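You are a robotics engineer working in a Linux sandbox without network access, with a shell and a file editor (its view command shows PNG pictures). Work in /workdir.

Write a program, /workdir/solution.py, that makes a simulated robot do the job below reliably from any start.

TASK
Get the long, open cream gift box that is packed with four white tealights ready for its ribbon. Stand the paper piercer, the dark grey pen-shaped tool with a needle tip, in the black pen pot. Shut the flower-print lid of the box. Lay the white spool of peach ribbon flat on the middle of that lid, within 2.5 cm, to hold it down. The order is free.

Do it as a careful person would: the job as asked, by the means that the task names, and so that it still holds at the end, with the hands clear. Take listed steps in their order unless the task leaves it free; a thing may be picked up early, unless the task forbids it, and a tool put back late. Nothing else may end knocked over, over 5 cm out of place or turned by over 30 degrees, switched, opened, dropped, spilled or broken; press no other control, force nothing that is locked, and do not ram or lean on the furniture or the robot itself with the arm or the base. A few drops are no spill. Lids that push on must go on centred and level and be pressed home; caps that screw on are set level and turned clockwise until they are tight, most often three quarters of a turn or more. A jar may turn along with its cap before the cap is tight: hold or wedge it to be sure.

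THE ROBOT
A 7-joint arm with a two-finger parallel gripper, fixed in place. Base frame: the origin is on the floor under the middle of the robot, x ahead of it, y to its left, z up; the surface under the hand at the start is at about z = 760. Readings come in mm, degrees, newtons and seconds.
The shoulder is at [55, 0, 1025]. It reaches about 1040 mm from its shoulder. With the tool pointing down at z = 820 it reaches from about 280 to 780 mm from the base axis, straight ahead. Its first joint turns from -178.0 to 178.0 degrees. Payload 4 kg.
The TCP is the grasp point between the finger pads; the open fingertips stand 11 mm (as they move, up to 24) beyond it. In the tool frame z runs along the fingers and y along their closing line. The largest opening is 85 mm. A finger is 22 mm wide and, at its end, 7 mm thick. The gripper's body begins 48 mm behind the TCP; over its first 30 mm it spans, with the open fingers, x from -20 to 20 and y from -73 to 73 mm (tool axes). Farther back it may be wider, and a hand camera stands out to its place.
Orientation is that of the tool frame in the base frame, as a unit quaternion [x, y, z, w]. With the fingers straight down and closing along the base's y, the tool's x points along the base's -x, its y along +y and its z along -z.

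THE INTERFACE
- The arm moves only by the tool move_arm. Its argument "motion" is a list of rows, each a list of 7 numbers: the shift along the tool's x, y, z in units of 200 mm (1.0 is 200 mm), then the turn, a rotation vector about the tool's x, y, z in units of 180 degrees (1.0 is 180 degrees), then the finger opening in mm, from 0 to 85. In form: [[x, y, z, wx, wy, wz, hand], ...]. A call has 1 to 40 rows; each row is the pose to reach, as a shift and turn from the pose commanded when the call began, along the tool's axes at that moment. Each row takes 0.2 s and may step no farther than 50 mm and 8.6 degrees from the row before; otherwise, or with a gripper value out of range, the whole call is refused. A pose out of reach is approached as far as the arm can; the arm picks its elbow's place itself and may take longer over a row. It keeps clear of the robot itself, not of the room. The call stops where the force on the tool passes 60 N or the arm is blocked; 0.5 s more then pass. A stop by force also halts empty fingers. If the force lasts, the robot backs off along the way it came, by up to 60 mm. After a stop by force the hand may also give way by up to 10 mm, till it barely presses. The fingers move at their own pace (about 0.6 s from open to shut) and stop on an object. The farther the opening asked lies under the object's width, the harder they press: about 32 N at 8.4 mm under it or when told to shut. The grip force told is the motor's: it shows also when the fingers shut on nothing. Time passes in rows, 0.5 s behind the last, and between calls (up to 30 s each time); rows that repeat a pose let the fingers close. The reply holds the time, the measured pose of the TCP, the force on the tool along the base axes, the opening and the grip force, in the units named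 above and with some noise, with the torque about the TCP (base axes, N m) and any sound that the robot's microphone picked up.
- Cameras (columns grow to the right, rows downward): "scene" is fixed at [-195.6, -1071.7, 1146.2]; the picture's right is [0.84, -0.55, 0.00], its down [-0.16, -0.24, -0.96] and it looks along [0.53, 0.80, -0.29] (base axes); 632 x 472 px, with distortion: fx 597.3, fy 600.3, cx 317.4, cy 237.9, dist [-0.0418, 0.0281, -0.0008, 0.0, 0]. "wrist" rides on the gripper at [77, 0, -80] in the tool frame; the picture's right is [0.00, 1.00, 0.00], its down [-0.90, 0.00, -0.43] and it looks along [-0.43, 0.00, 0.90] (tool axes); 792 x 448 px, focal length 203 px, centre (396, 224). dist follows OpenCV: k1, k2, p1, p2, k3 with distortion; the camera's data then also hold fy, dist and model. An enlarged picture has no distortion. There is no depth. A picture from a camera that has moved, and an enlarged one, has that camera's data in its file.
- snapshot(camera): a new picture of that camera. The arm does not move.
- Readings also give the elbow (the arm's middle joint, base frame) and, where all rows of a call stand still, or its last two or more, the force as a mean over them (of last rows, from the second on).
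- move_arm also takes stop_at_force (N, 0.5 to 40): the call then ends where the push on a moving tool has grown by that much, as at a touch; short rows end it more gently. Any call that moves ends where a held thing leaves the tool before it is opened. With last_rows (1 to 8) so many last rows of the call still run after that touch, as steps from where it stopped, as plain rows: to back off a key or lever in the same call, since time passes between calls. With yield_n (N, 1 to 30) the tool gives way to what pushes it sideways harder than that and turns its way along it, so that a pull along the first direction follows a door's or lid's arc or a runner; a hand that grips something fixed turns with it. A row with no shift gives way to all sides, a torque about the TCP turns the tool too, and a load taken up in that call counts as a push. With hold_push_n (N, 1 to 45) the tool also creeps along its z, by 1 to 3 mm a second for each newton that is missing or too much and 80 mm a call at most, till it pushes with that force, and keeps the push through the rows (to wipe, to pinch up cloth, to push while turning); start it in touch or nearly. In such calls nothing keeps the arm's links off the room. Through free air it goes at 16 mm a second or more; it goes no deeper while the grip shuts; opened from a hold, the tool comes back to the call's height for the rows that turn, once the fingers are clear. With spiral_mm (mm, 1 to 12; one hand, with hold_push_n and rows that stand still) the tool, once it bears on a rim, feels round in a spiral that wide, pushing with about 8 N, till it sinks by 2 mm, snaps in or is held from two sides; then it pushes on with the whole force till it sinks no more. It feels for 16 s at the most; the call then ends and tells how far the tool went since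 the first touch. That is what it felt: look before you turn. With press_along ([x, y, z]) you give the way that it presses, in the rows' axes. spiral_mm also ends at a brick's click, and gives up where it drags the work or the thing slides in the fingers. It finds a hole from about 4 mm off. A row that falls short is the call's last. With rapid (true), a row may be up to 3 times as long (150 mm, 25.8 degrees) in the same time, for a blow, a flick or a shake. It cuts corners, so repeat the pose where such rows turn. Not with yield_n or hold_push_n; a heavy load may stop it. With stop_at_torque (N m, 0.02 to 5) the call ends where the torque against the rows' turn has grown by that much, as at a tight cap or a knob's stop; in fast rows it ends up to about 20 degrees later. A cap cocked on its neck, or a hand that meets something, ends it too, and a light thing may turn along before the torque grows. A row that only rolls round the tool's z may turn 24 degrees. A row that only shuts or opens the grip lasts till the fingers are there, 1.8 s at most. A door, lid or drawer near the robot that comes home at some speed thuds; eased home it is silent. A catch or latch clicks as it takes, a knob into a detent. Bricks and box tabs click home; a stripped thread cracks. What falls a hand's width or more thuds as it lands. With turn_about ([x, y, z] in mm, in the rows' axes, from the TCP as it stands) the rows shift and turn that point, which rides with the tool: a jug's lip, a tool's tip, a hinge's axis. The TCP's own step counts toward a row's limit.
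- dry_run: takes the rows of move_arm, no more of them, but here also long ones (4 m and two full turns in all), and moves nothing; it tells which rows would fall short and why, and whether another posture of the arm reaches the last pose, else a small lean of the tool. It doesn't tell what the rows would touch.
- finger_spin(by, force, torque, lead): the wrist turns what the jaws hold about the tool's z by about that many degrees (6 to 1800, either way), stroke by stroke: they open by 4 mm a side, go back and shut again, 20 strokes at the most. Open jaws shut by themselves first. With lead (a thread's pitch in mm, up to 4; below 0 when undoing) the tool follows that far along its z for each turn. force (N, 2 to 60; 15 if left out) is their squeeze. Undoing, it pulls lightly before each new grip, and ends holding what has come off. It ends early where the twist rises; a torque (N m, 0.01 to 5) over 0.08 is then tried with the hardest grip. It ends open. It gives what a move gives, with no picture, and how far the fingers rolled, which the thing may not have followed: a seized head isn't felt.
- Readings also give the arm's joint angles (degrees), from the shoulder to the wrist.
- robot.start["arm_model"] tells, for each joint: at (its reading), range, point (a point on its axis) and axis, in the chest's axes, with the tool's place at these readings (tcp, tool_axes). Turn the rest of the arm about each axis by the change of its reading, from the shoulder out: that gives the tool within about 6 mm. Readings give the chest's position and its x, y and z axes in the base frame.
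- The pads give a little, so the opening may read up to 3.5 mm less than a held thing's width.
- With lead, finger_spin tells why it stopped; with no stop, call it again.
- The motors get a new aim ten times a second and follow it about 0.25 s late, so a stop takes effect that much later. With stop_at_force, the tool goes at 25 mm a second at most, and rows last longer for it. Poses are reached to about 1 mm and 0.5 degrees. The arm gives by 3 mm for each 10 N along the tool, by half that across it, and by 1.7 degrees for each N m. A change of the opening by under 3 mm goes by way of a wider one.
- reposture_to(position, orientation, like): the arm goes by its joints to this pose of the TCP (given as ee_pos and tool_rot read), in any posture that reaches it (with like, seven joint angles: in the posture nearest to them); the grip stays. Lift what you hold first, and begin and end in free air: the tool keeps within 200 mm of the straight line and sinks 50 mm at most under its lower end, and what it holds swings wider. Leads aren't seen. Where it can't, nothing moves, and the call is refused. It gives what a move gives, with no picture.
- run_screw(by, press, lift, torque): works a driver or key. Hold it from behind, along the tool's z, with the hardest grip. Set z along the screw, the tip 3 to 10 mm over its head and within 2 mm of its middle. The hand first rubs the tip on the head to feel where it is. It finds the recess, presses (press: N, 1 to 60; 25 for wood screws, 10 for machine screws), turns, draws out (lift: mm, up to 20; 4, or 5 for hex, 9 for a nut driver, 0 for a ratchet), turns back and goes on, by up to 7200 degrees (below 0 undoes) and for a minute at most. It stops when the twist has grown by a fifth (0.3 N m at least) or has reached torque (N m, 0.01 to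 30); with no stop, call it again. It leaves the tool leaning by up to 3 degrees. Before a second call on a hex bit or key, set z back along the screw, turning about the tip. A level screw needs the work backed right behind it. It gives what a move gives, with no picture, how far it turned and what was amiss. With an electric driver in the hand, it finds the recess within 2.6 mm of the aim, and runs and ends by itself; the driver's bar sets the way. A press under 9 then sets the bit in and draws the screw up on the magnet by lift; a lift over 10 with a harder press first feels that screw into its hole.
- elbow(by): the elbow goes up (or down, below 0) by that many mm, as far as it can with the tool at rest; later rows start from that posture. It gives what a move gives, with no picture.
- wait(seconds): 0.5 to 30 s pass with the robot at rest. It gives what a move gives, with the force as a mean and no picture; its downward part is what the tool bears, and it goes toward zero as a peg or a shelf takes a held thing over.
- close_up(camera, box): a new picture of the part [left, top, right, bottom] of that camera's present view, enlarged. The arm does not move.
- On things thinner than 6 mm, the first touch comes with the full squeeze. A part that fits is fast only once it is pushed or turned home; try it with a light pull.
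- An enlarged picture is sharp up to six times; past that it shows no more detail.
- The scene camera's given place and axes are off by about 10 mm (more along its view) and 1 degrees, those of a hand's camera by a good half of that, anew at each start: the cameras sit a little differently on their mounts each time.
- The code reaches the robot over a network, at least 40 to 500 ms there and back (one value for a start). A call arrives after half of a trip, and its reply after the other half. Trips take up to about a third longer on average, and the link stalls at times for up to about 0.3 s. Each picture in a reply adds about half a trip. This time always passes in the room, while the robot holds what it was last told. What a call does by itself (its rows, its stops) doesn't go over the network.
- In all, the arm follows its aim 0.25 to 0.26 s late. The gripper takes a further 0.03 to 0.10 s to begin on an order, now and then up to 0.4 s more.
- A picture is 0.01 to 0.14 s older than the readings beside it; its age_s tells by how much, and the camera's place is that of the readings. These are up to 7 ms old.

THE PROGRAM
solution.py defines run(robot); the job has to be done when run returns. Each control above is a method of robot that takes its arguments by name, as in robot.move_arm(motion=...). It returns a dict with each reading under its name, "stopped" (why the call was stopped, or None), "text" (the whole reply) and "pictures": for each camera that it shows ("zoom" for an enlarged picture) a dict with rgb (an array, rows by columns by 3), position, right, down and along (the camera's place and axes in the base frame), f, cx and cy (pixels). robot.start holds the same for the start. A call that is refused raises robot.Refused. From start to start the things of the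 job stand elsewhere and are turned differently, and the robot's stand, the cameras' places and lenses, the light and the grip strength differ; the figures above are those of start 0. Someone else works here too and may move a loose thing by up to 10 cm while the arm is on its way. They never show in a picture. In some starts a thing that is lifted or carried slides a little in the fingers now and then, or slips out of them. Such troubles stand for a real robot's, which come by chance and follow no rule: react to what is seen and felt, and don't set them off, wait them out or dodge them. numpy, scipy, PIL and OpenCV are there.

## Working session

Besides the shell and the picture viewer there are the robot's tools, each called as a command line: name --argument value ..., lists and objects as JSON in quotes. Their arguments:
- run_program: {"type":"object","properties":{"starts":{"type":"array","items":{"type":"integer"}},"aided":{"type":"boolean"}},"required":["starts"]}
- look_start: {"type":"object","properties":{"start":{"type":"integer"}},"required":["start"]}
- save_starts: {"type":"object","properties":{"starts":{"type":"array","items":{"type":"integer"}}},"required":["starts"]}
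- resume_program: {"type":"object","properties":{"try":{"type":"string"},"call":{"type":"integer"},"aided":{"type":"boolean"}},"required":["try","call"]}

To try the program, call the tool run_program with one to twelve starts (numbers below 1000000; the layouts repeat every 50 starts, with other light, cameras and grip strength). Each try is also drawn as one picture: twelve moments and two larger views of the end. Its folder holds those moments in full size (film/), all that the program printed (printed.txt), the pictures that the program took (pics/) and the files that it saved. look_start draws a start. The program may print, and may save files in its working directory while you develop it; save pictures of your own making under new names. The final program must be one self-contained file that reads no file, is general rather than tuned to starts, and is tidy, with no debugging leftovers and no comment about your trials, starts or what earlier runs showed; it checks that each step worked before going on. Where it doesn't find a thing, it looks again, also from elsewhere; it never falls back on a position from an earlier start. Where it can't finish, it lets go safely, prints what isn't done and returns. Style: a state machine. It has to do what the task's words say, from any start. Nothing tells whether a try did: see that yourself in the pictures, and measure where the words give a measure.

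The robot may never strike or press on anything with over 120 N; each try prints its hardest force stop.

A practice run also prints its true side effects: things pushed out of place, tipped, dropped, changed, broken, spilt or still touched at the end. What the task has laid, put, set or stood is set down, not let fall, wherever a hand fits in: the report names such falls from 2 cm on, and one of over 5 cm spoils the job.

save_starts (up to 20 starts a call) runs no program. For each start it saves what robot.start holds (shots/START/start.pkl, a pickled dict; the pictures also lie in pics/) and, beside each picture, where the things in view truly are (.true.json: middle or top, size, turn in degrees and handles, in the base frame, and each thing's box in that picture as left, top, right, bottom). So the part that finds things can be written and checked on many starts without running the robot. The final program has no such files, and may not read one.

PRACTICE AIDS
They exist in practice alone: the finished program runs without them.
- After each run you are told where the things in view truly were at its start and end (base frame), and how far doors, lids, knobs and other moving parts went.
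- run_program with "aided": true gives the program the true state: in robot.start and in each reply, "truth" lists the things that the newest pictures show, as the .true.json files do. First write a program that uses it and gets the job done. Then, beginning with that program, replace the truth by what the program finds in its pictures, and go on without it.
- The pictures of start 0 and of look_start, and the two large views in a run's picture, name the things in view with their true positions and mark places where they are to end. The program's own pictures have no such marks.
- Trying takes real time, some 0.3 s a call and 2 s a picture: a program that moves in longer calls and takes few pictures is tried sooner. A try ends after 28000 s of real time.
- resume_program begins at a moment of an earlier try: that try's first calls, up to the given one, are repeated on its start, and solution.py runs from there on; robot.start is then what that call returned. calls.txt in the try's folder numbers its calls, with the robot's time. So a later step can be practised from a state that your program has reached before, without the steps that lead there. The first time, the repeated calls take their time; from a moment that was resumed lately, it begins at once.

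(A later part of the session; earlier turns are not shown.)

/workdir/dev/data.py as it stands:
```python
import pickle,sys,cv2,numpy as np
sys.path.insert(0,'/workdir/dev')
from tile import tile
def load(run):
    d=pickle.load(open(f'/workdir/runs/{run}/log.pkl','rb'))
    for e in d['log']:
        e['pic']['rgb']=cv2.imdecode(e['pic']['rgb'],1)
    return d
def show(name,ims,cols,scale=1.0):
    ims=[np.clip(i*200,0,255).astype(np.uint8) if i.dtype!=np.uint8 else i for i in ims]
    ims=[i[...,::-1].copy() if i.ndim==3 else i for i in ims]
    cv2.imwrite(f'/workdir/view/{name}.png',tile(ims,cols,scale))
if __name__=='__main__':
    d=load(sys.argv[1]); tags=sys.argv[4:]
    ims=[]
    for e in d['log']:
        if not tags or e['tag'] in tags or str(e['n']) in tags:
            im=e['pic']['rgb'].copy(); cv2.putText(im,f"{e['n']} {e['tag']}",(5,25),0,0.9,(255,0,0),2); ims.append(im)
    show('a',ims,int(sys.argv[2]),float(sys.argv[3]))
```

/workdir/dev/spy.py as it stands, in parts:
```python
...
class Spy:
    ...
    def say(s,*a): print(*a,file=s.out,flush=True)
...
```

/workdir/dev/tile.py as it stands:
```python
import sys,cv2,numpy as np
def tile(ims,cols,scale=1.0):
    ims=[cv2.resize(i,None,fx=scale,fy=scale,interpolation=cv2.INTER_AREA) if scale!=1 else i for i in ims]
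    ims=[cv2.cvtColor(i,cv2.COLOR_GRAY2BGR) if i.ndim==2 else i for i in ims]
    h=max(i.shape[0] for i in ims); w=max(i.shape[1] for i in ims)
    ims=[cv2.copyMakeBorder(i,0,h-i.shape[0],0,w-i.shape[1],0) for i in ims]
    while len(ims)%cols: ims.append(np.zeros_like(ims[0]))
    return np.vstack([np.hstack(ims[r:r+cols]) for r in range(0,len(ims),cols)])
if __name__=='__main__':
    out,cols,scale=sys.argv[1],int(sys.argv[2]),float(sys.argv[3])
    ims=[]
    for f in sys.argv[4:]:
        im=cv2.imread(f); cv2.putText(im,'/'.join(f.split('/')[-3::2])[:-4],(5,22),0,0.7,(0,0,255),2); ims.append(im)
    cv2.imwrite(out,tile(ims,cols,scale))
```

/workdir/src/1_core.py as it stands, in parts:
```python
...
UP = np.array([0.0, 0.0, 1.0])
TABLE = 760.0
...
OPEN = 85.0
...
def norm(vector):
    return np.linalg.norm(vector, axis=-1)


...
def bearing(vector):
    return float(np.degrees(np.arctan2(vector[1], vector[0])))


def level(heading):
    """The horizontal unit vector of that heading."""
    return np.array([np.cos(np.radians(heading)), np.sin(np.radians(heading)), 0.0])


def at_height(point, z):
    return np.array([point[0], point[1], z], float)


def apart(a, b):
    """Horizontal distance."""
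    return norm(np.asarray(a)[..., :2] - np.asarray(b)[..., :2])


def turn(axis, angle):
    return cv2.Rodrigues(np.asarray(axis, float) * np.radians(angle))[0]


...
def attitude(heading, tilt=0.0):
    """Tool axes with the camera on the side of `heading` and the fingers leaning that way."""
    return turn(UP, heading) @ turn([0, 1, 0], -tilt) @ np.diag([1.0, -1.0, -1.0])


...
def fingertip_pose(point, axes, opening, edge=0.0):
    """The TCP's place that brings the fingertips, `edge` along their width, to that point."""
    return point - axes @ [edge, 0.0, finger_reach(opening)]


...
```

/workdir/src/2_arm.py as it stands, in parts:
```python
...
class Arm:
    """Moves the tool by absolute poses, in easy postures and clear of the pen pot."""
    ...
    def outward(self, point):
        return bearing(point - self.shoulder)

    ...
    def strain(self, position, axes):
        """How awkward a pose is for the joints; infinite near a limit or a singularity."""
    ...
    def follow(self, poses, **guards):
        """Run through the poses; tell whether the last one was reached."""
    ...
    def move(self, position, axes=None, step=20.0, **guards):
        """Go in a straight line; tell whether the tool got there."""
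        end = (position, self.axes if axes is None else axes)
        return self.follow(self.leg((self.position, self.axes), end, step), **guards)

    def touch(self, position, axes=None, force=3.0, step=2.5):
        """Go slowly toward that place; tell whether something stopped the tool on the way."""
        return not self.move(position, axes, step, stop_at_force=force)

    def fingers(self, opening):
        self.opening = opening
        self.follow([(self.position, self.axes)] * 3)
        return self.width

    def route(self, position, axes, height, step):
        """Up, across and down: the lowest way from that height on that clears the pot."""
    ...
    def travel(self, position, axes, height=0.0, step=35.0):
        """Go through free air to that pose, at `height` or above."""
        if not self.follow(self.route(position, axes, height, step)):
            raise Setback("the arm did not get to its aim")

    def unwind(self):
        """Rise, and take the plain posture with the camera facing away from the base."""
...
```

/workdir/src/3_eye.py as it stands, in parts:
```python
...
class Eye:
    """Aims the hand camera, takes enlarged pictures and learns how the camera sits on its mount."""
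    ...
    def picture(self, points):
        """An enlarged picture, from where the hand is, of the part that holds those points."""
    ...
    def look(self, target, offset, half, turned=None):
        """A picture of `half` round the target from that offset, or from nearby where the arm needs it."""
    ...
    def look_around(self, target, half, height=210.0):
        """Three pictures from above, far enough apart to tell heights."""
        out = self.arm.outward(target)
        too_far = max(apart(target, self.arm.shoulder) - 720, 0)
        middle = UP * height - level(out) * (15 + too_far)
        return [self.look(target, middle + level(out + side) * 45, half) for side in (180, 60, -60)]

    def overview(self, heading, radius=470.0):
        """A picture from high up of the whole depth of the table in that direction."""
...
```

View /workdir/view/a.png

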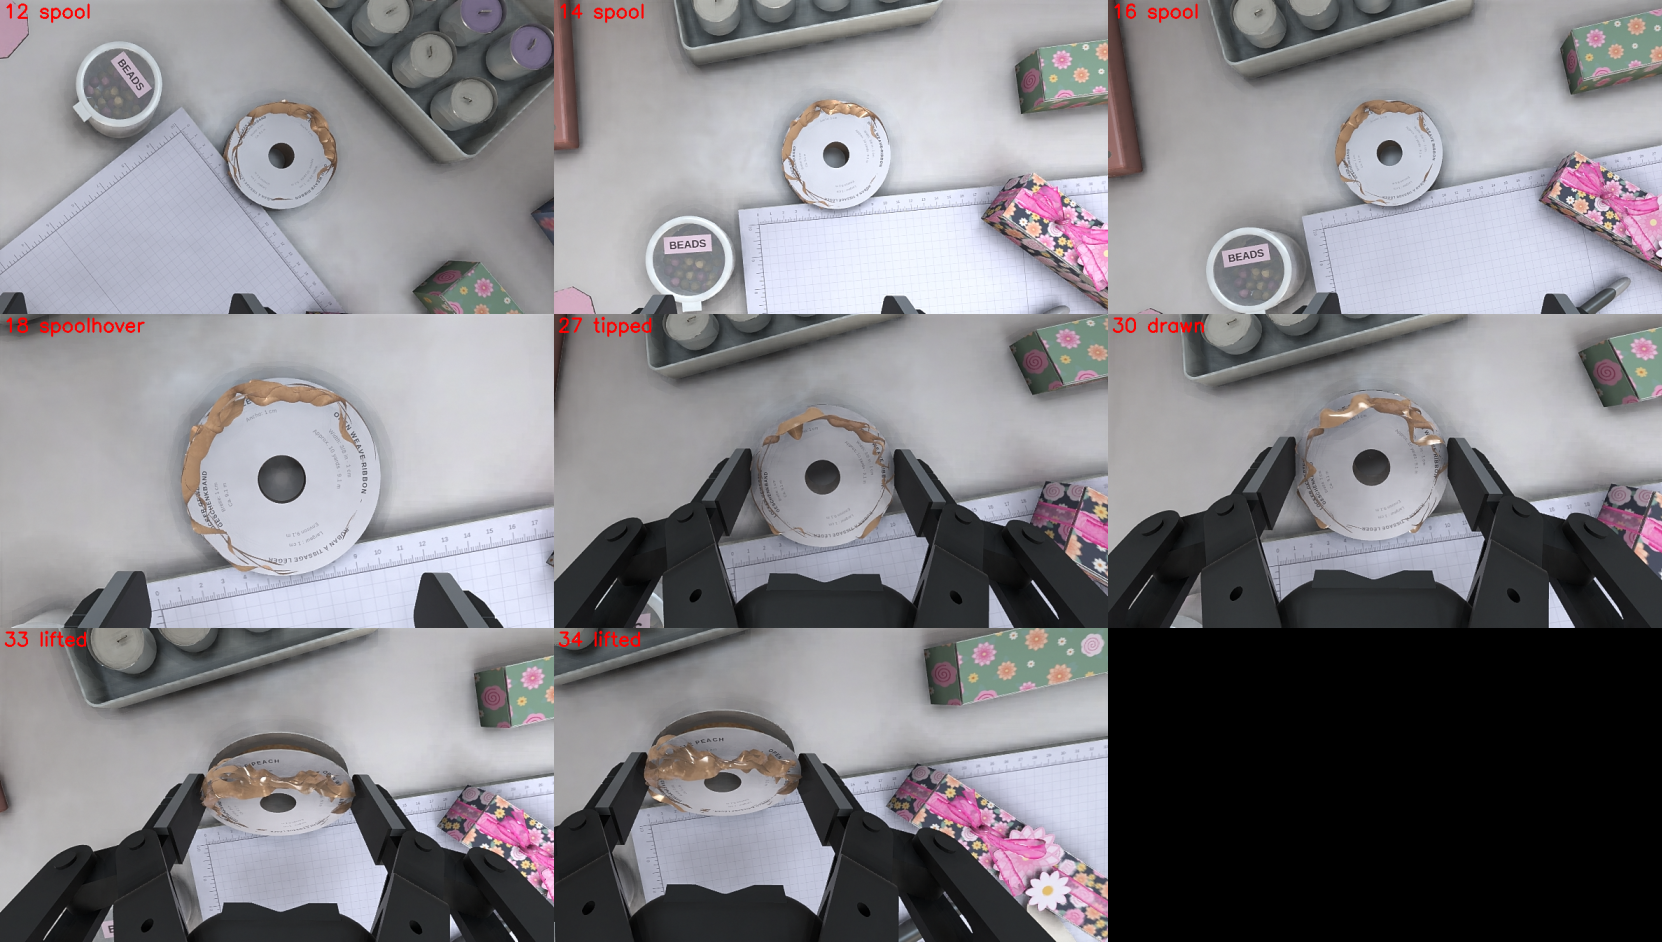

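```bash
cd /workdir; cat > dev/exp5.py <<'EOF'

def job(robot):
    arm=Arm(robot); eye=Eye(robot,arm); T=robot.truth
    def tag(t): robot.tag=t; robot.say('--',t)
    C=lambda n: np.array(T[n]['centre'])
    def peek(P,half=70): return eye.picture(P+half*np.array([level(a) for a in range(0,360,30)]))
    arm.unwind(); tag('survey')
    lid=T['flowered gift box lid']; h0=arm.outward(np.array(lid['pivot']))
    for d in (-30,0): eye.overview(h0+d)
    arm.pot=pot=at_height(T['pen pot'].get('centre',T['pen pot'].get('top')),TABLE)
    lid=T['flowered gift box lid']; back=np.cross(lid['axis'],UP); back/=norm(back); piv=np.array(lid['pivot']); mid=piv-back*20
    R=attitude(bearing(back),0)
    def at(ang,off):
        a=np.radians(ang); return fingertip_pose(piv+(-back*np.cos(a)+UP*np.sin(a))*30+(back*np.sin(a)+UP*np.cos(a))*off,R,0,-11)
    arm.opening=0; arm.travel(at(110,14)+UP*40,R); arm.touch(at(110,14),step=5)
    arm.follow([(at(a,1),R) for a in np.arange(110,4,-5)],stop_at_force=5); arm.touch(arm.position-UP*8,step=1.5); arm.move(arm.position+UP*50)
    arm.opening=OPEN; tag('spool'); eye.look(C('peach ribbon spool')+UP*6,UP*210-level(arm.outward(C('peach ribbon spool')))*60,125)
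    c=C('peach ribbon spool'); pc0=C('paper piercer'); W=turn(UP,bearing(back)-11); q=(c-pc0)@W-[-12,-32,0]
    out=level(bearing(back)-11+(0 if abs(q[0])-139>abs(q[1])-216 else 90))
    def force(label):
        r=robot.wait(seconds=1.5); arm.reading=r; print(label,r['force'],r['width'],end=' | ')
    foot=at_height(c,761); opts=[]
    def pose(hd,t,centre):
        R=attitude(hd,t); e=min(t*.5,7); return fingertip_pose(centre,R,85,-e)+UP*np.sin(np.radians(t))*(11-e),R
    for d0,s,flip,t in product((-10,0,10),(1,-1),(0,180),range(0,46,5)):
        hd=bearing(out)+flip+d0; he=bearing(out)+flip+s*62; f=level(hd); sd=np.cross(UP,f)
        gap=min(apart(foot+f*a+sd*b,C('bead pot'))-36 for a in(-40,-15,10) for b in(-50,50))
        gap2=min(apart(foot+out*14*k+level(hd+(he-hd)*k+90)*b,C('bead pot'))-36 for k in(.3,.6,1) for b in(-52,52))
        opts.append((arm.strain(*pose(hd,t,foot))+arm.strain(*pose(he,t,foot+out*14))+arm.strain(*pose(he,t,foot+out*14+UP*30))+(t/25)**2+max(15-gap,0)+max(15-gap2,0),hd,he,t))
    cost,hd,he,t=min(opts); p,R=pose(hd,t,foot); f=level(hd); print('grip',round(cost,1),round(hd-bearing(out)),round(he-bearing(out)),t,end=' ')
    arm.travel(p-f*26+UP*8-R[:,2]*45,R); tag('spoolhover'); peek(c); arm.move(p-f*26+UP*8-R[:,2]*12,R)
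    if arm.touch(p-f*26+UP*8,R): print('descent touched',round(arm.position[2]-p[2],1),end=' ')
    arm.move(p+UP*8,R,4,stop_at_force=8)
    print('down',arm.touch(p-UP*3,R,3,1.5),round(arm.position[2]-p[2],1),end=' '); arm.move(at_height(p,arm.position[2]+1)); force('open')
    arm.fingers(72); dz=UP*(arm.position[2]-p[2]); tag('gripped'); peek(c,120)
    poses=[pose(hd+(he-hd)*k,t,foot+dz+out*14*max(0,k*2-1)) for k in np.linspace(0,1,17)[1:]]
    print(arm.follow(poses,stop_at_force=20),end=' '); force('twisted'); tag('twisted'); peek(c,120); print(T['peach ribbon spool']['tilt'],end=' ')
    arm.move(arm.position+UP*25,step=4); force('lifted'); tag('lifted'); peek(c,120); print(T['peach ribbon spool']['tilt']); peek(mid+back*50,200); print('piercer moved',C('paper piercer')-pc0)
    if arm.reading['force'][2]<-1.8: return
    arm.move(arm.position+UP*20)
    goal,R=pose(hd,t,at_height(mid,785)+dz+UP)
    ok=arm.follow(arm.route(goal+UP*25,R,0,25)); tag('spoolover'); peek(mid,110)
    print('touch',arm.touch(goal-UP*8,R),round(arm.position[2]-goal[2],1),end=' '); arm.fingers(OPEN); arm.move(arm.position-f*25+UP*25,step=4); arm.move(arm.position+UP*60)
    tag('laid'); eye.look_around(mid+UP*13,115); print('spool off',np.round(C('peach ribbon spool')-mid,1),T['peach ribbon spool']['tilt'])
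EOF
cat src/1_core.py src/2_arm.py src/3_eye.py dev/spy.py dev/exp5.py > solution.py
```

```text
(no output)
```

run_program --starts '[5,7,9,13]' --aided true

```text
start 5: the program ran to its end; ended at 81 s after 42 calls; force stops 0; side effects: peach spool doesn't lie flat; picture: runs/016_start5/film.png
truly, at the start (base frame, mm): paper piercer middle [362.0, -594.0, 772.0], turned -108.0 degrees; pen pot top [128.0, -496.0, 764.0], turned 135.0 degrees; flowered gift box lid middle [356.0, -507.0, 807.0], turned to 112.9 degrees (shut 0.0, open 135.0); peach ribbon spool middle [551.0, -630.0, 766.0], turned 139.0 degrees; pencil middle [159.0, -487.0, 849.0], turned -163.0 degrees; pen middle [135.0, -468.0, 835.0], turned -105.0 degrees; pen middle [109.0, -475.0, 835.0], turned -43.0 degrees; tealight middle [366.0, -445.0, 774.0], turned -135.0 degrees; marker pen middle [138.0, -509.0, 831.0], turned -119.0 degrees; tealight middle [345.0, -477.0, 774.0], turned -67.0 degrees; pencil middle [97.0, -504.0, 849.0], turned 16.0 degrees; flowered gift box middle [333.0, -492.0, 775.0], turned -123.0 degrees; pen middle [120.0, -523.0, 835.0], turned 71.0 degrees; tealight middle [324.0, -509.0, 774.0], turned 0.0 degrees; pen pot middle [128.0, -496.0, 809.0], turned 135.0 degrees; tealight middle [303.0, -540.0, 774.0], turned 67.0 degrees
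truly, at the end (base frame, mm): paper piercer middle [329.0, -558.0, 770.0], turned -99.0 degrees; pen pot top [128.0, -496.0, 764.0], turned 135.0 degrees; flowered gift box lid middle [283.0, -462.0, 784.0], turned to -0.0 degrees (shut 0.0, open 135.0); peach ribbon spool middle [338.0, -492.0, 782.0], turned 143.0 degrees; flowered gift box middle [285.0, -463.0, 774.0], turned -115.0 degrees; pencil middle [159.0, -487.0, 849.0], turned -163.0 degrees; pen middle [135.0, -468.0, 835.0], turned -105.0 degrees; marker pen middle [138.0, -509.0, 831.0], turned -119.0 degrees; pen middle [109.0, -475.0, 835.0], turned -43.0 degrees; grid pad middle [300.0, -578.0, 762.0], turned -125.0 degrees; pen middle [120.0, -523.0, 835.0], turned 71.0 degrees; ribbon middle [426.0, -525.0, 772.0], its own corners [[368.0, -476.0, 780.0], [366.0, -475.0, 771.0], [379.0, -467.0, 770.0], [378.0, -466.0, 765.0]], 53% lying open; pen pot middle [128.0, -496.0, 809.0], turned 135.0 degrees; pencil middle [97.0, -504.0, 849.0], turned 16.0 degrees; finished gift middle [337.0, -656.0, 782.0], turned -165.0 degrees; bone folder middle [205.0, -643.0, 768.0], turned 177.0 degrees
truly, parts that move: flowered gift box lid turns from 0 (shut) to 135 (open) degrees: 112.9 at the start, -0 to 112.9 on the way, -0 at the end; green gift box lid turns from 0 (shut) to 135 (open) degrees: -0 at the start, -0 to -0 on the way, -0 at the end
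grip 4.5 0 -62 35 down False -2.5 open [-0.4, 0.4, 2.1] 85.0 | True twisted [0.1, 1.8, 3.9] 82.2 | 0 lifted [0.1, 0.1, -0.6] 82.2 | 0
piercer moved [14. 12. -2.]
touch True 1.5 spool off [ 4.7 -0.  -4. ] 14

start 7: the program ran to its end; ended at 84 s after 42 calls; force stops 0; side effects: none; picture: runs/016_start7/film.png
truly, at the start (base frame, mm): paper piercer middle [365.0, -670.0, 771.0], turned -109.0 degrees; pen pot top [55.0, -529.0, 764.0], turned 38.0 degrees; flowered gift box lid middle [361.0, -583.0, 807.0], turned to 110.0 degrees (shut 0.0, open 135.0); peach ribbon spool middle [450.0, -441.0, 767.0], turned 143.0 degrees; pencil middle [51.0, -497.0, 849.0], turned -81.0 degrees; pen middle [78.0, -512.0, 835.0], turned -140.0 degrees; pen middle [82.0, -539.0, 835.0], turned 158.0 degrees; pencil middle [60.0, -560.0, 849.0], turned 100.0 degrees; pen middle [29.0, -518.0, 835.0], turned -26.0 degrees; marker pen middle [41.0, -537.0, 831.0], turned 144.0 degrees; pen pot middle [55.0, -529.0, 809.0], turned 38.0 degrees; tealight middle [371.0, -521.0, 774.0], turned -135.0 degrees; tealight middle [350.0, -552.0, 774.0], turned -68.0 degrees; flowered gift box middle [339.0, -568.0, 775.0], turned -124.0 degrees; tealight middle [328.0, -583.0, 774.0], turned -1.0 degrees; tealight middle [307.0, -615.0, 774.0], turned 66.0 degrees
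truly, at the end (base frame, mm): paper piercer middle [370.0, -659.0, 770.0], turned -108.0 degrees; pen pot top [55.0, -529.0, 764.0], turned 38.0 degrees; flowered gift box lid middle [340.0, -556.0, 784.0], turned to -0.0 degrees (shut 0.0, open 135.0); peach ribbon spool middle [338.0, -568.0, 791.0], turned 143.0 degrees; ribbon middle [360.0, -551.0, 786.0], its own corners [[368.0, -552.0, 796.0], [368.0, -552.0, 787.0], [422.0, -593.0, 771.0], [417.0, -593.0, 779.0]], 44% lying open; flowered gift box middle [342.0, -557.0, 774.0], turned -124.0 degrees; pen middle [82.0, -539.0, 835.0], turned 158.0 degrees; grid pad middle [339.0, -674.0, 762.0], turned -134.0 degrees; pen middle [78.0, -512.0, 835.0], turned -140.0 degrees; pencil middle [60.0, -560.0, 849.0], turned 100.0 degrees; pencil middle [51.0, -497.0, 849.0], turned -81.0 degrees; bone folder middle [233.0, -722.0, 768.0], turned 167.0 degrees; pen pot middle [55.0, -529.0, 809.0], turned 38.0 degrees; marker pen middle [41.0, -537.0, 831.0], turned 144.0 degrees; pen middle [29.0, -518.0, 835.0], turned -26.0 degrees; finished gift middle [362.0, -758.0, 782.0], turned -176.0 degrees
truly, parts that move: flowered gift box lid turns from 0 (shut) to 135 (open) degrees: 110 at the start, -0 to 110 on the way, -0 at the end
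grip 0.6 190 242 0 down True -0.8 open [-0.2, -0.3, 0.1] 85.2 | True twisted [-0.2, -0.9, 3.3] 82.4 | 0 lifted [-0.5, -0.8, -0.1] 82.4 | 0
piercer moved [ 5. -8. -1.]
touch True 0.4 spool off [-0.4 -0.2  5. ] 0

start 9: the program crashed; ended at 43 s after 23 calls; force stops 0; side effects: none; picture: runs/016_start9/film.png
truly, at the start (base frame, mm): paper piercer middle [730.0, -265.0, 771.0], turned -63.0 degrees; pen pot top [463.0, -578.0, 764.0], turned -168.0 degrees; flowered gift box lid middle [665.0, -207.0, 806.0], turned to 110.7 degrees (shut 0.0, open 135.0); peach ribbon spool middle [892.0, -187.0, 766.0], turned 2.0 degrees; tealight middle [636.0, -193.0, 773.0], turned -23.0 degrees; tealight middle [643.0, -230.0, 773.0], turned 44.0 degrees; flowered gift box middle [639.0, -212.0, 775.0], turned -79.0 degrees; tealight middle [629.0, -156.0, 773.0], turned -90.0 degrees; tealight middle [650.0, -268.0, 773.0], turned 111.0 degrees; grid pad middle [719.0, -297.0, 763.0], turned -90.0 degrees; pencil middle [472.0, -548.0, 849.0], turned -106.0 degrees; bone folder middle [678.0, -406.0, 768.0], turned -148.0 degrees; pen middle [443.0, -557.0, 835.0], turned -48.0 degrees; marker pen middle [480.0, -577.0, 831.0], turned -62.0 degrees; pen middle [435.0, -583.0, 835.0], turned 14.0 degrees; finished gift middle [795.0, -341.0, 782.0], turned -131.0 degrees
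truly, at the end (base frame, mm): paper piercer middle [730.0, -265.0, 771.0], turned -63.0 degrees; pen pot top [463.0, -578.0, 764.0], turned -168.0 degrees; flowered gift box lid middle [637.0, -212.0, 784.0], turned to -0.0 degrees (shut 0.0, open 135.0); peach ribbon spool middle [892.0, -187.0, 766.0], turned 3.0 degrees; ribbon middle [890.0, -188.0, 769.0], its own corners [[879.0, -219.0, 771.0], [879.0, -219.0, 762.0], [921.0, -207.0, 764.0], [922.0, -208.0, 773.0]], 17% lying open; bead pot lid middle [810.0, -42.0, 784.0], turned -90.0 degrees; bead pot middle [813.0, -42.0, 773.0], turned -90.0 degrees; flowered gift box middle [639.0, -211.0, 775.0], turned -79.0 degrees; grid pad middle [719.0, -297.0, 763.0], turned -90.0 degrees; finished gift middle [795.0, -341.0, 782.0], turned -131.0 degrees; tealight middle [974.0, -164.0, 771.0], turned 46.0 degrees; tealight middle [973.0, -118.0, 771.0], turned -21.0 degrees; tealight middle [974.0, -210.0, 771.0], turned 112.0 degrees; tealight middle [972.0, -72.0, 771.0], turned -88.0 degrees; tealight tray middle [1009.0, -140.0, 770.0], turned -87.0 degrees; tealight middle [1036.0, -162.0, 771.0], turned -46.0 degrees
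truly, parts that move: flowered gift box lid turns from 0 (shut) to 135 (open) degrees: 110.7 at the start, -0 to 110.7 on the way, -0 at the end
grip inf -10 -62 0 descent touched 45.3 down True 41.2 open [0.0, 0.8, 0.2] 85.4 | Traceback (most recent call last):
  File "<frozen runpy>", line 203, in _run_module_as_main
  File "<frozen runpy>", line 88, in _run_code
  File "solution.py", line 489, in run
    try: job(robot)
         ~~~^^^^^^^
  File "solution.py", line 529, in job
    print(arm.follow(poses,stop_at_force=20),end=' '); force('twisted'); tag('twisted'); peek(c,120); print(T['peach ribbon spool']['tilt'],end=' ')
          ~~~~~~~~~~^^^^^^^^^^^^^^^^^^^^^^^^
  File "solution.py", line 265, in follow
    if not self.note(self.robot.move_arm(motion=np.array(rows).tolist(), **guards), part[-1]):
                     ~~~~~~~~~~~~~~~~~~~^^^^^^^^^^^^^^^^^^^^^^^^^^^^^^^^^^^^^^^^^^
  File "solution.py", line 470, in call
    try: r=getattr(s._r,name)(**kw)
           ~~~~~~~~~~~~~~~~~~^^^^^^
           ~~~~~~~~~~~~^^
Refused: row 1 steps farther than a row can; nothing moved

start 13: the program ran to its end; ended at 61 s after 29 calls; force stops 0; side effects: peach spool is still touched; peach ribbon is still touched; piercer does not stay where it was left; grid pad does not stay where it was left; picture: runs/016_start13/film.png
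truly, at the start (base frame, mm): paper piercer middle [365.0, -600.0, 772.0], turned -109.0 degrees; pen pot top [214.0, -444.0, 764.0], turned -13.0 degrees; flowered gift box lid middle [360.0, -512.0, 808.0], turned to 110.0 degrees (shut 0.0, open 135.0); peach ribbon spool middle [515.0, -438.0, 767.0], turned 54.0 degrees; pencil middle [235.0, -420.0, 849.0], turned -132.0 degrees; pen middle [206.0, -417.0, 835.0], turned -77.0 degrees; pen middle [241.0, -451.0, 835.0], turned 169.0 degrees; pencil middle [192.0, -468.0, 849.0], turned 49.0 degrees; pen middle [223.0, -471.0, 835.0], turned 107.0 degrees; marker pen middle [198.0, -438.0, 831.0], turned 94.0 degrees; pen pot middle [214.0, -444.0, 809.0], turned -13.0 degrees; tealight middle [371.0, -450.0, 776.0], turned -135.0 degrees; tealight middle [349.0, -481.0, 775.0], turned -68.0 degrees; flowered gift box middle [339.0, -497.0, 776.0], turned -124.0 degrees; tealight middle [328.0, -513.0, 775.0], turned -1.0 degrees; tealight middle [307.0, -544.0, 775.0], turned 66.0 degrees
truly, at the end (base frame, mm): paper piercer middle [374.0, -599.0, 777.0], turned -109.0 degrees; pen pot top [214.0, -444.0, 764.0], turned -13.0 degrees; flowered gift box lid middle [347.0, -494.0, 792.0], turned to -0.0 degrees (shut 0.0, open 135.0); peach ribbon spool middle [525.0, -428.0, 790.0], turned 106.0 degrees; ribbon middle [525.0, -436.0, 787.0], its own corners [[559.0, -433.0, 795.0], [559.0, -433.0, 785.0], [561.0, -436.0, 760.0], [565.0, -435.0, 769.0]], 31% lying open; bead pot lid middle [577.0, -500.0, 784.0], turned -126.0 degrees; bead pot middle [579.0, -502.0, 773.0], turned -126.0 degrees; chipboard tag middle [640.0, -371.0, 761.0], turned -123.0 degrees; chipboard tag middle [601.0, -304.0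, 761.0], turned -141.0 degrees; chipboard tag middle [541.0, -258.0, 761.0], turned -127.0 degrees; flowered gift box middle [349.0, -496.0, 783.0], turned -125.0 degrees; grid pad middle [343.0, -611.0, 769.0], turned -136.0 degrees; chipboard tag middle [757.0, -290.0, 761.0], turned -139.0 degrees; tealight middle [605.0, -694.0, 771.0], turned -1.0 degrees; pen middle [241.0, -451.0, 835.0], turned 169.0 degrees; pencil middle [235.0, -420.0, 849.0], turned -132.0 degrees
truly, parts that move: flowered gift box lid turns from 0 (shut) to 135 (open) degrees: 110 at the start, -0 to 110 on the way, -0 at the end
grip 17.5 190 242 0 down True -0.7 open [-1.0, 0.3, 0.3] 85.0 | True twisted [-0.4, 0.1, 2.5] 83.0 | 0 lifted [-0.3, -1.2, -3.7] 83.0 | 0
piercer moved [9. 1. 5.]
```

```bash
cd /workdir; python - <<'EOF'
import sys; sys.path.insert(0,'dev')
from data import *
ims=[]
for r in ('016_start5','016_start7','016_start13'):
    d=load(r)
    for tg in ('spoolhover','gripped','twisted','lifted','spoolover','laid'):
        es=[e for e in d['log'] if e['tag']==tg]
        if es:
            im=es[0]['pic']['rgb'].copy(); cv2.putText(im,f"{r[4:]} {tg}",(5,25),0,0.9,(255,0,0),2); ims.append(im)
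show('a',ims,3,0.7)
EOF
```

```text
(no output)
```

View /workdir/view/a.png

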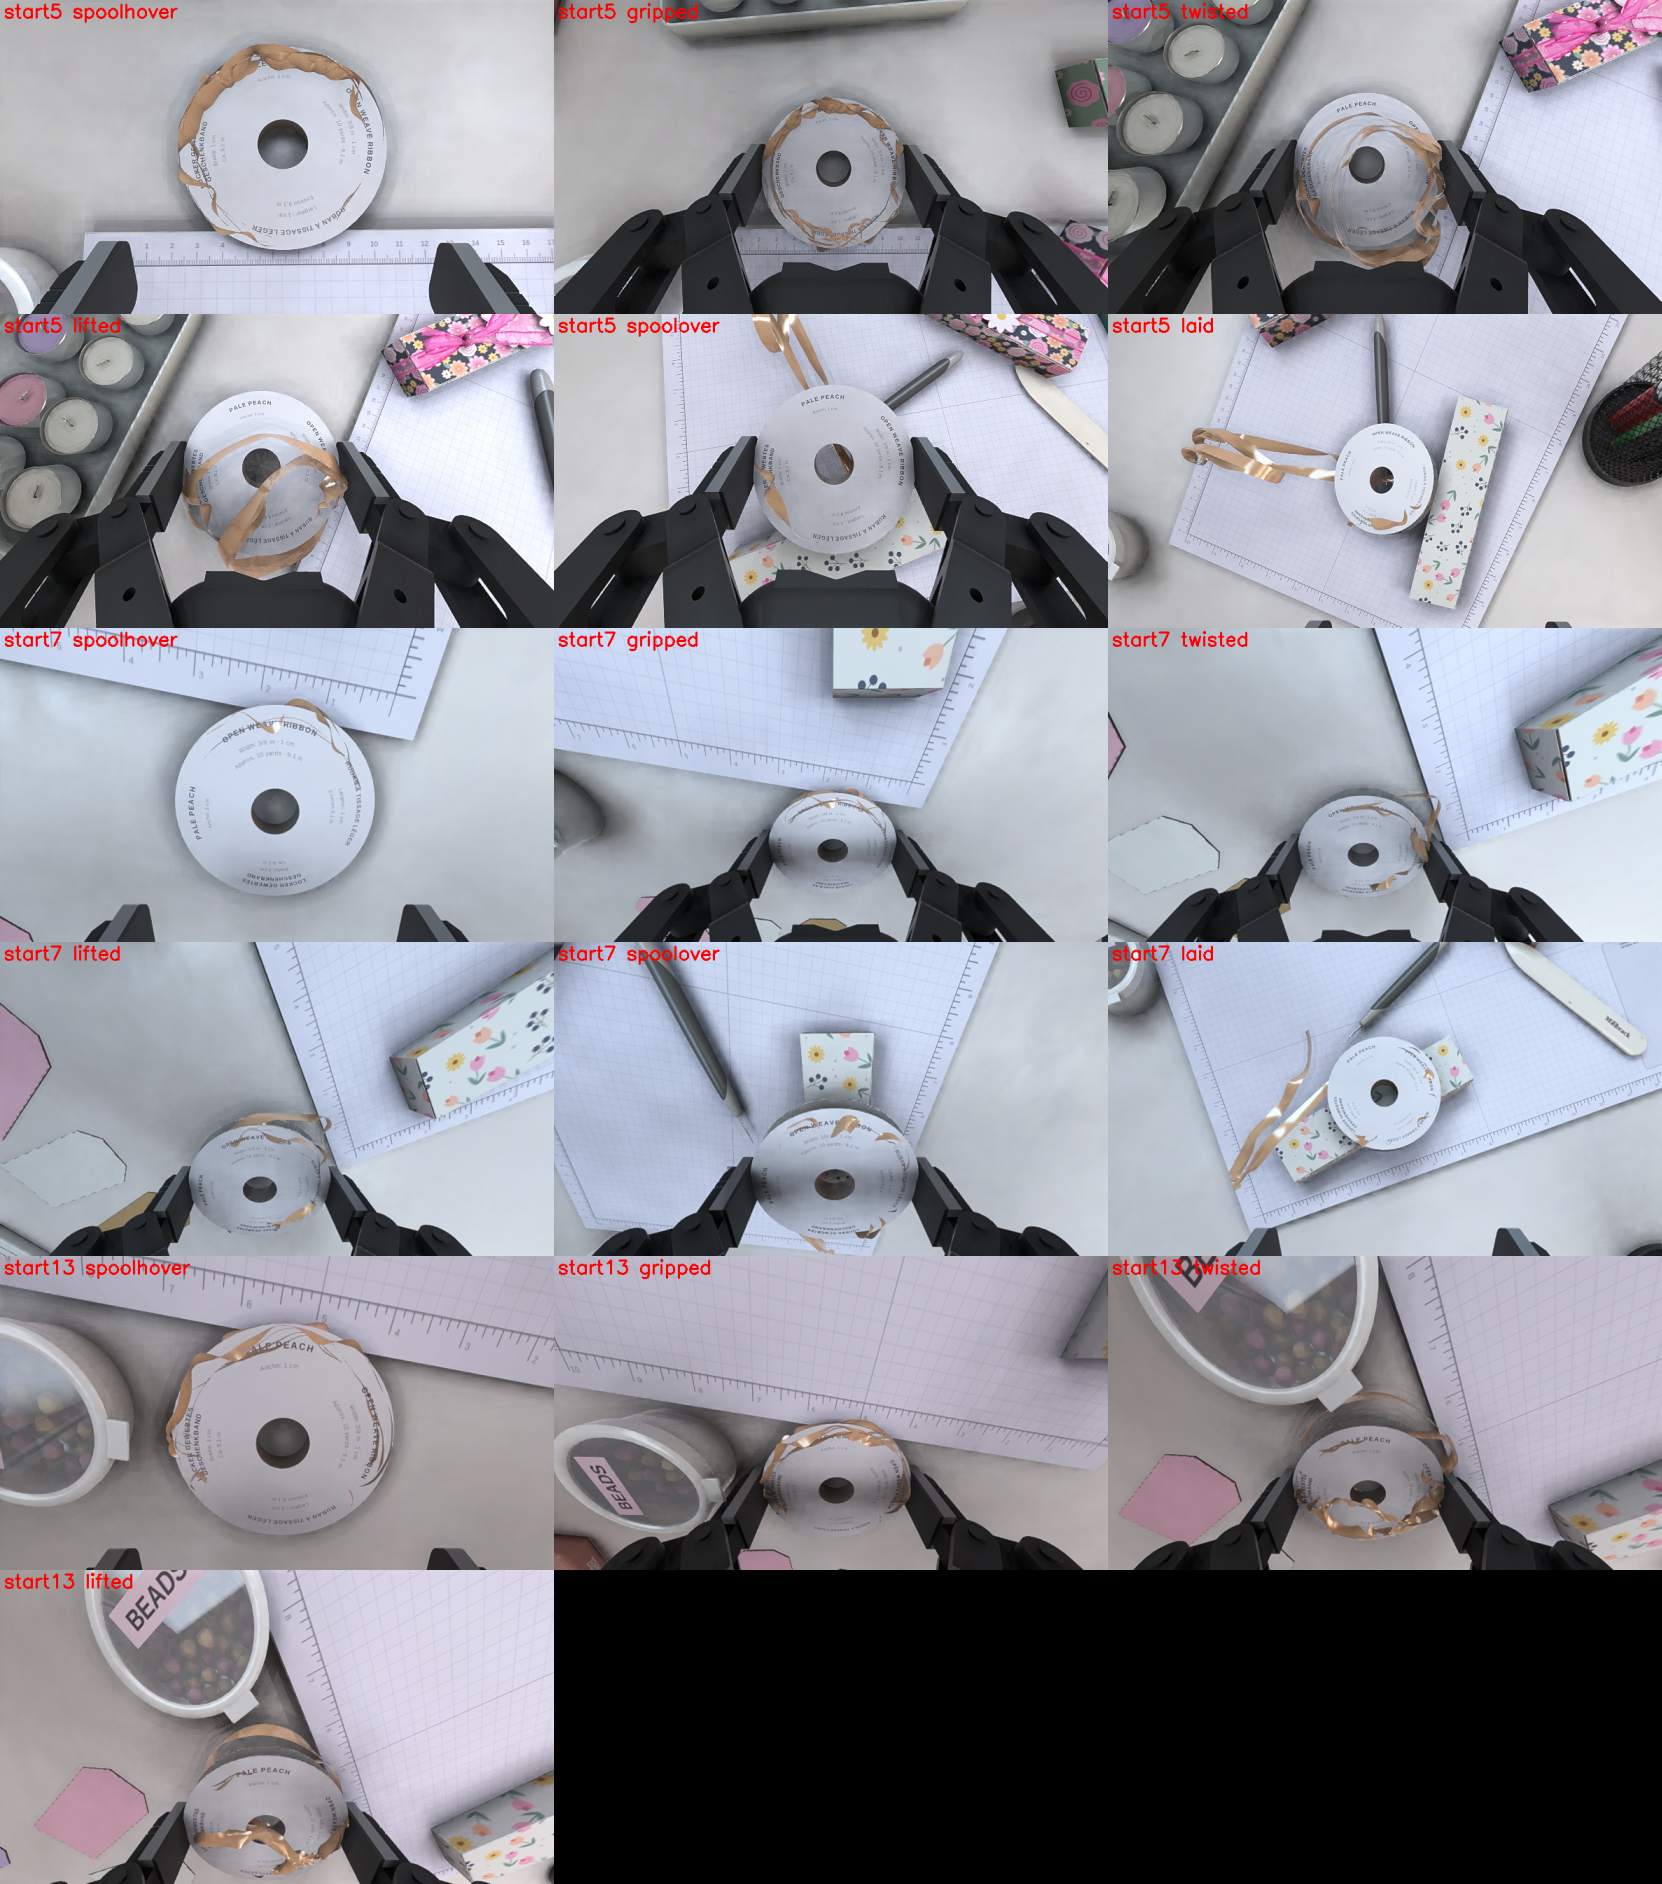

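```bash
cd /workdir; python - <<'EOF'
import sys; sys.path.insert(0,'dev')
from data import *
ims=[]
d=load('016_start13')
for e in d['log']:
    if e['tag'] in('twisted','lifted'):
        ims.append(cv2.resize(e['pic']['rgb'][150:448,250:650],None,fx=2,fy=2,interpolation=cv2.INTER_CUBIC))
import glob
f=sorted(glob.glob('runs/016_start13/film/*'))[-1]; print(f); im=cv2.imread(f)[...,::-1]; print(im.shape)
ims=ims[:2]+[cv2.resize(im,(800,596))]
f=sorted(glob.glob('runs/016_start5/film/*')); print(f); im=cv2.imread(f[8])[...,::-1]; ims.append(cv2.resize(im,(800,596)))
show('a',ims,2,1)
EOF
grep -A30 -- '-- spoolhover' runs/016_start13/trace.txt | cut -c1-170
```

```text
runs/016_start13/film/11_61s.png
(400, 640, 3)
['runs/016_start5/film/00_0s.png', 'runs/016_start5/film/01_7s.png', 'runs/016_start5/film/02_13s.png', 'runs/016_start5/film/03_25s.png', 'runs/016_start5/film/04_30s.png', 'runs/016_start5/film/05_35s.png', 'runs/016_start5/film/06_41s.png', 'runs/016_start5/film/07_49s.png', 'runs/016_start5/film/08_56s.png', 'runs/016_start5/film/09_70s.png', 'runs/016_start5/film/10_78s.png', 'runs/016_start5/film/11_81s.png']
-- spoolhover
14 pic spoolhover paper piercer [365.0, -600.0, 772.0] -109.0 0 peach ribbon spool [515.0, -438.0, 767.0] 54.0 0
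15 move 2 t 38.3 [529.7, -416.3, 791.8] F [-0.3, -0.3, 0.0] w 85.0 0.1 [-30, 58, 27, 63, -26, 64, -68]
16 move 5 t 40.0 [530.3, -416.2, 779.2] F [0.0, 0.5, 1.1] w 85.0 0.0 [-30, 60, 27, 63, -26, 62, -68]
17 move 7 t 42.0 [515.4, -437.6, 779.4] F [-0.5, 0.4, 0.1] w 85.0 0.0 [-32, 60, 27, 62, -26, 63, -66]
18 move 8 t 44.6 [515.4, -437.8, 770.9] F [-0.3, 0.1, 0.5] w 85.0 0.2 [-32, 61, 27, 62, -26, 62, -66] stopped in row 8: the force on the tool changed by as much as was as
19 move 1 t 45.5 [514.2, -438.1, 772.2] F [-0.7, -0.2, 0.7] w 85.0 0.0 [-32, 60, 27, 63, -26, 62, -66]
20 wait 0 t 47.6 [514.3, -438.0, 772.0] F [-1.0, 0.3, 0.3] w 85.0 0.1 [-32, 60, 27, 63, -26, 62, -66]
21 move 3 t 49.1 [515.0, -438.2, 772.7] F [0.0, -0.2, 0.5] w 83.0 40.6 [-33, 61, 27, 62, -26, 63, -66]
-- gripped
22 pic gripped paper piercer [365.0, -600.0, 772.0] -109.0 0 peach ribbon spool [515.0, -438.0, 767.0] 54.0 0
23 move 16 t 53.5 [524.9, -429.1, 772.5] F [-1.5, -1.1, 3.0] w 83.0 40.8 [-36, 60, 15, 62, -15, 61, -22]
24 wait 0 t 55.6 [524.9, -428.4, 772.6] F [-0.4, 0.1, 2.5] w 83.0 40.4 [-36, 60, 15, 62, -15, 61, -22]
-- twisted
25 pic twisted paper piercer [369.0, -603.0, 770.0] -109.0 0 peach ribbon spool [525.0, -428.0, 766.0] 106.0 0
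26 move 7 t 58.1 [524.4, -428.1, 796.4] F [-0.6, -0.9, -3.2] w 83.0 40.7 [-36, 58, 16, 61, -15, 64, -22]
27 wait 0 t 60.2 [524.7, -428.1, 796.4] F [-0.3, -1.2, -3.7] w 83.0 40.7 [-36, 58, 16, 60, -14, 64, -22]
-- lifted
28 pic lifted paper piercer [374.0, -599.0, 777.0] -109.0 2 peach ribbon spool [525.0, -428.0, 790.0] 106.0 0
29 pic lifted paper piercer [374.0, -599.0, 777.0] -109.0 2 peach ribbon spool [525.0, -428.0, 790.0] 106.0 0
```

View /workdir/view/a.png

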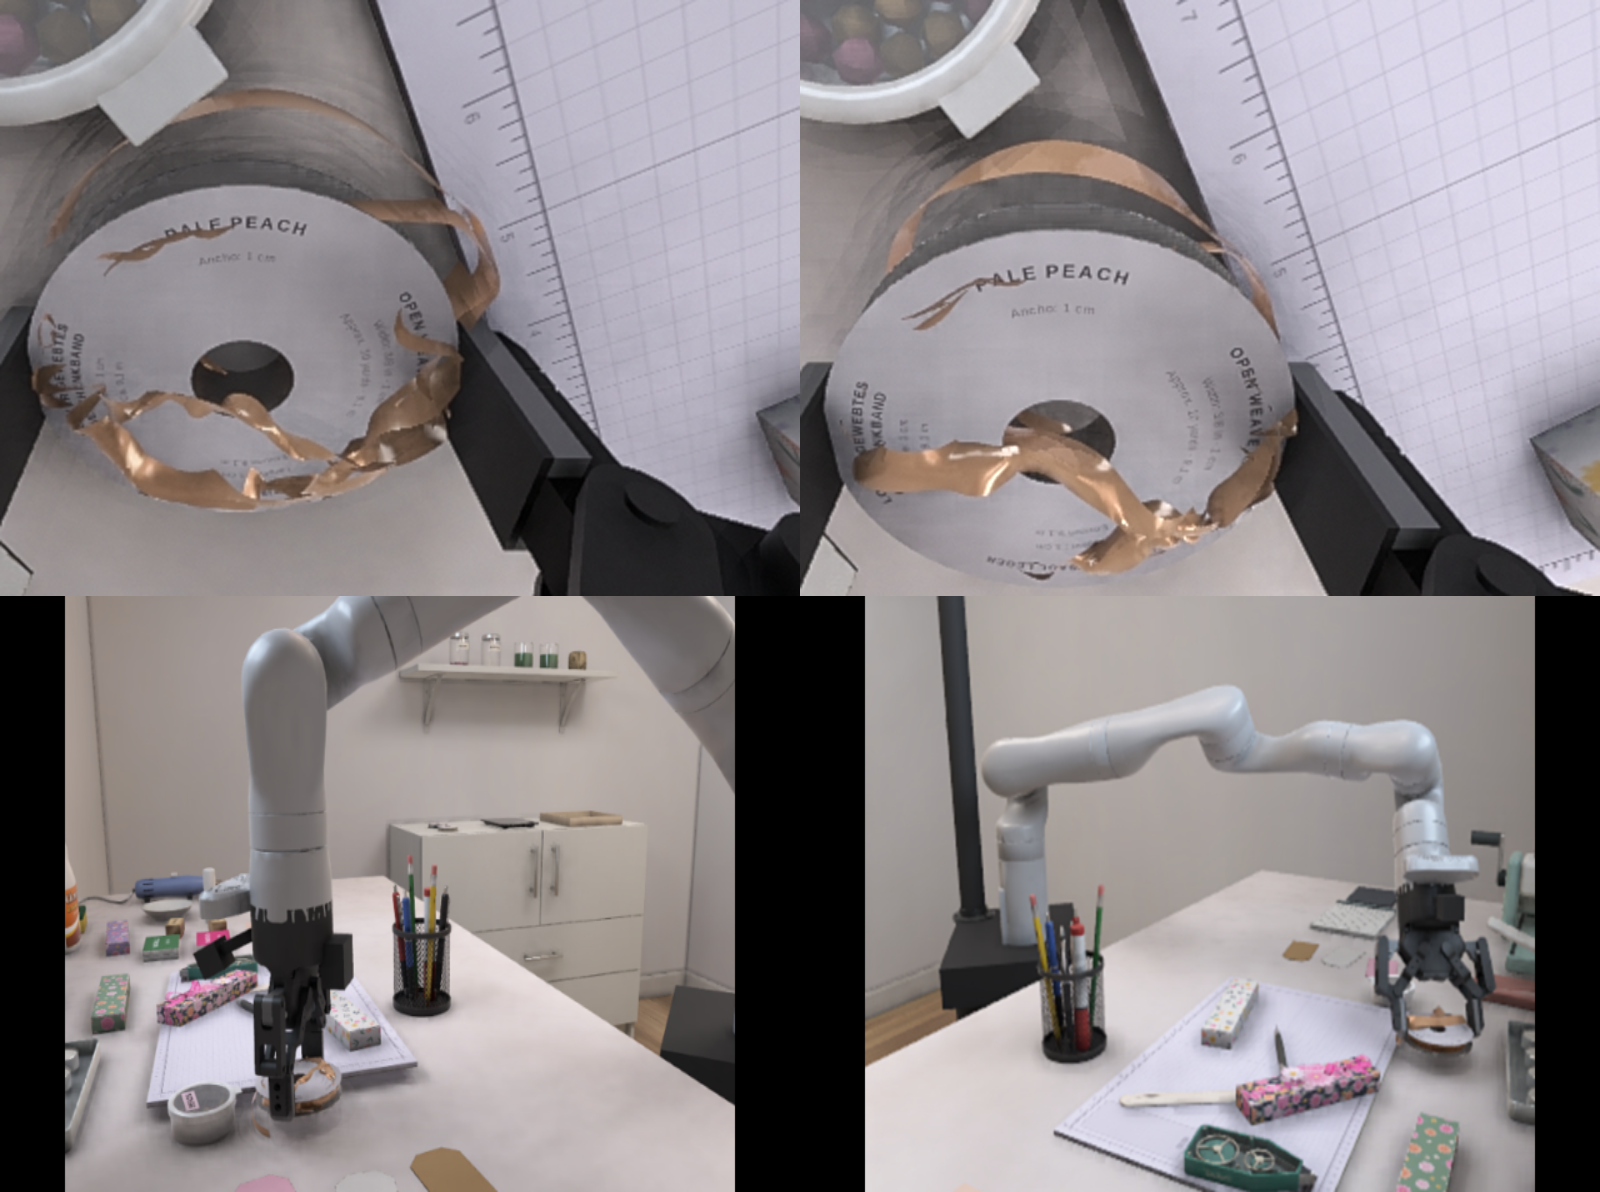

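```bash
cd /workdir; python - <<'EOF'
s=open('dev/exp5.py').read()
i=s.index("    arm.move(arm.position+UP*25,step=4); force('lifted')")
s=s[:i]+'''    print()
    side=np.cross(UP,out); far=abs(q[0])-139>abs(q[1])-216
    def state(label):
        r=robot.wait(seconds=1); arm.reading=r; tag('draw'); eye.picture(np.array([pc0,arm.position,c,arm.position+UP*40,pc0+[50,50,0],pc0-[50,50,0]])); robot.snapshot(camera='scene')
        print(label,r['force'],(C('paper piercer')-pc0).astype(int).tolist(),end=' | ')
    state('start'); p0=arm.position
    if far:
        arm.move(p0+out*10+UP*5,pose(he,t,foot)[1],step=5); state('o10'); arm.move(p0+out*20+UP*35,pose(hd,t,foot)[1],step=5); state('up')
        p0=arm.position
        for k in (40,80,120,150,180,210,240): arm.move(p0-side*k,step=10); state(k)
    else:
        for k in (10,20,40,70,100,130,160,190,220,250): arm.move(p0+out*k+UP*(3+k*.1),step=10); state(k)
'''
open('dev/exp6.py','w').write(s)
EOF
cat src/1_core.py src/2_arm.py src/3_eye.py dev/spy.py dev/exp6.py > solution.py
```

```text
(no output)
```

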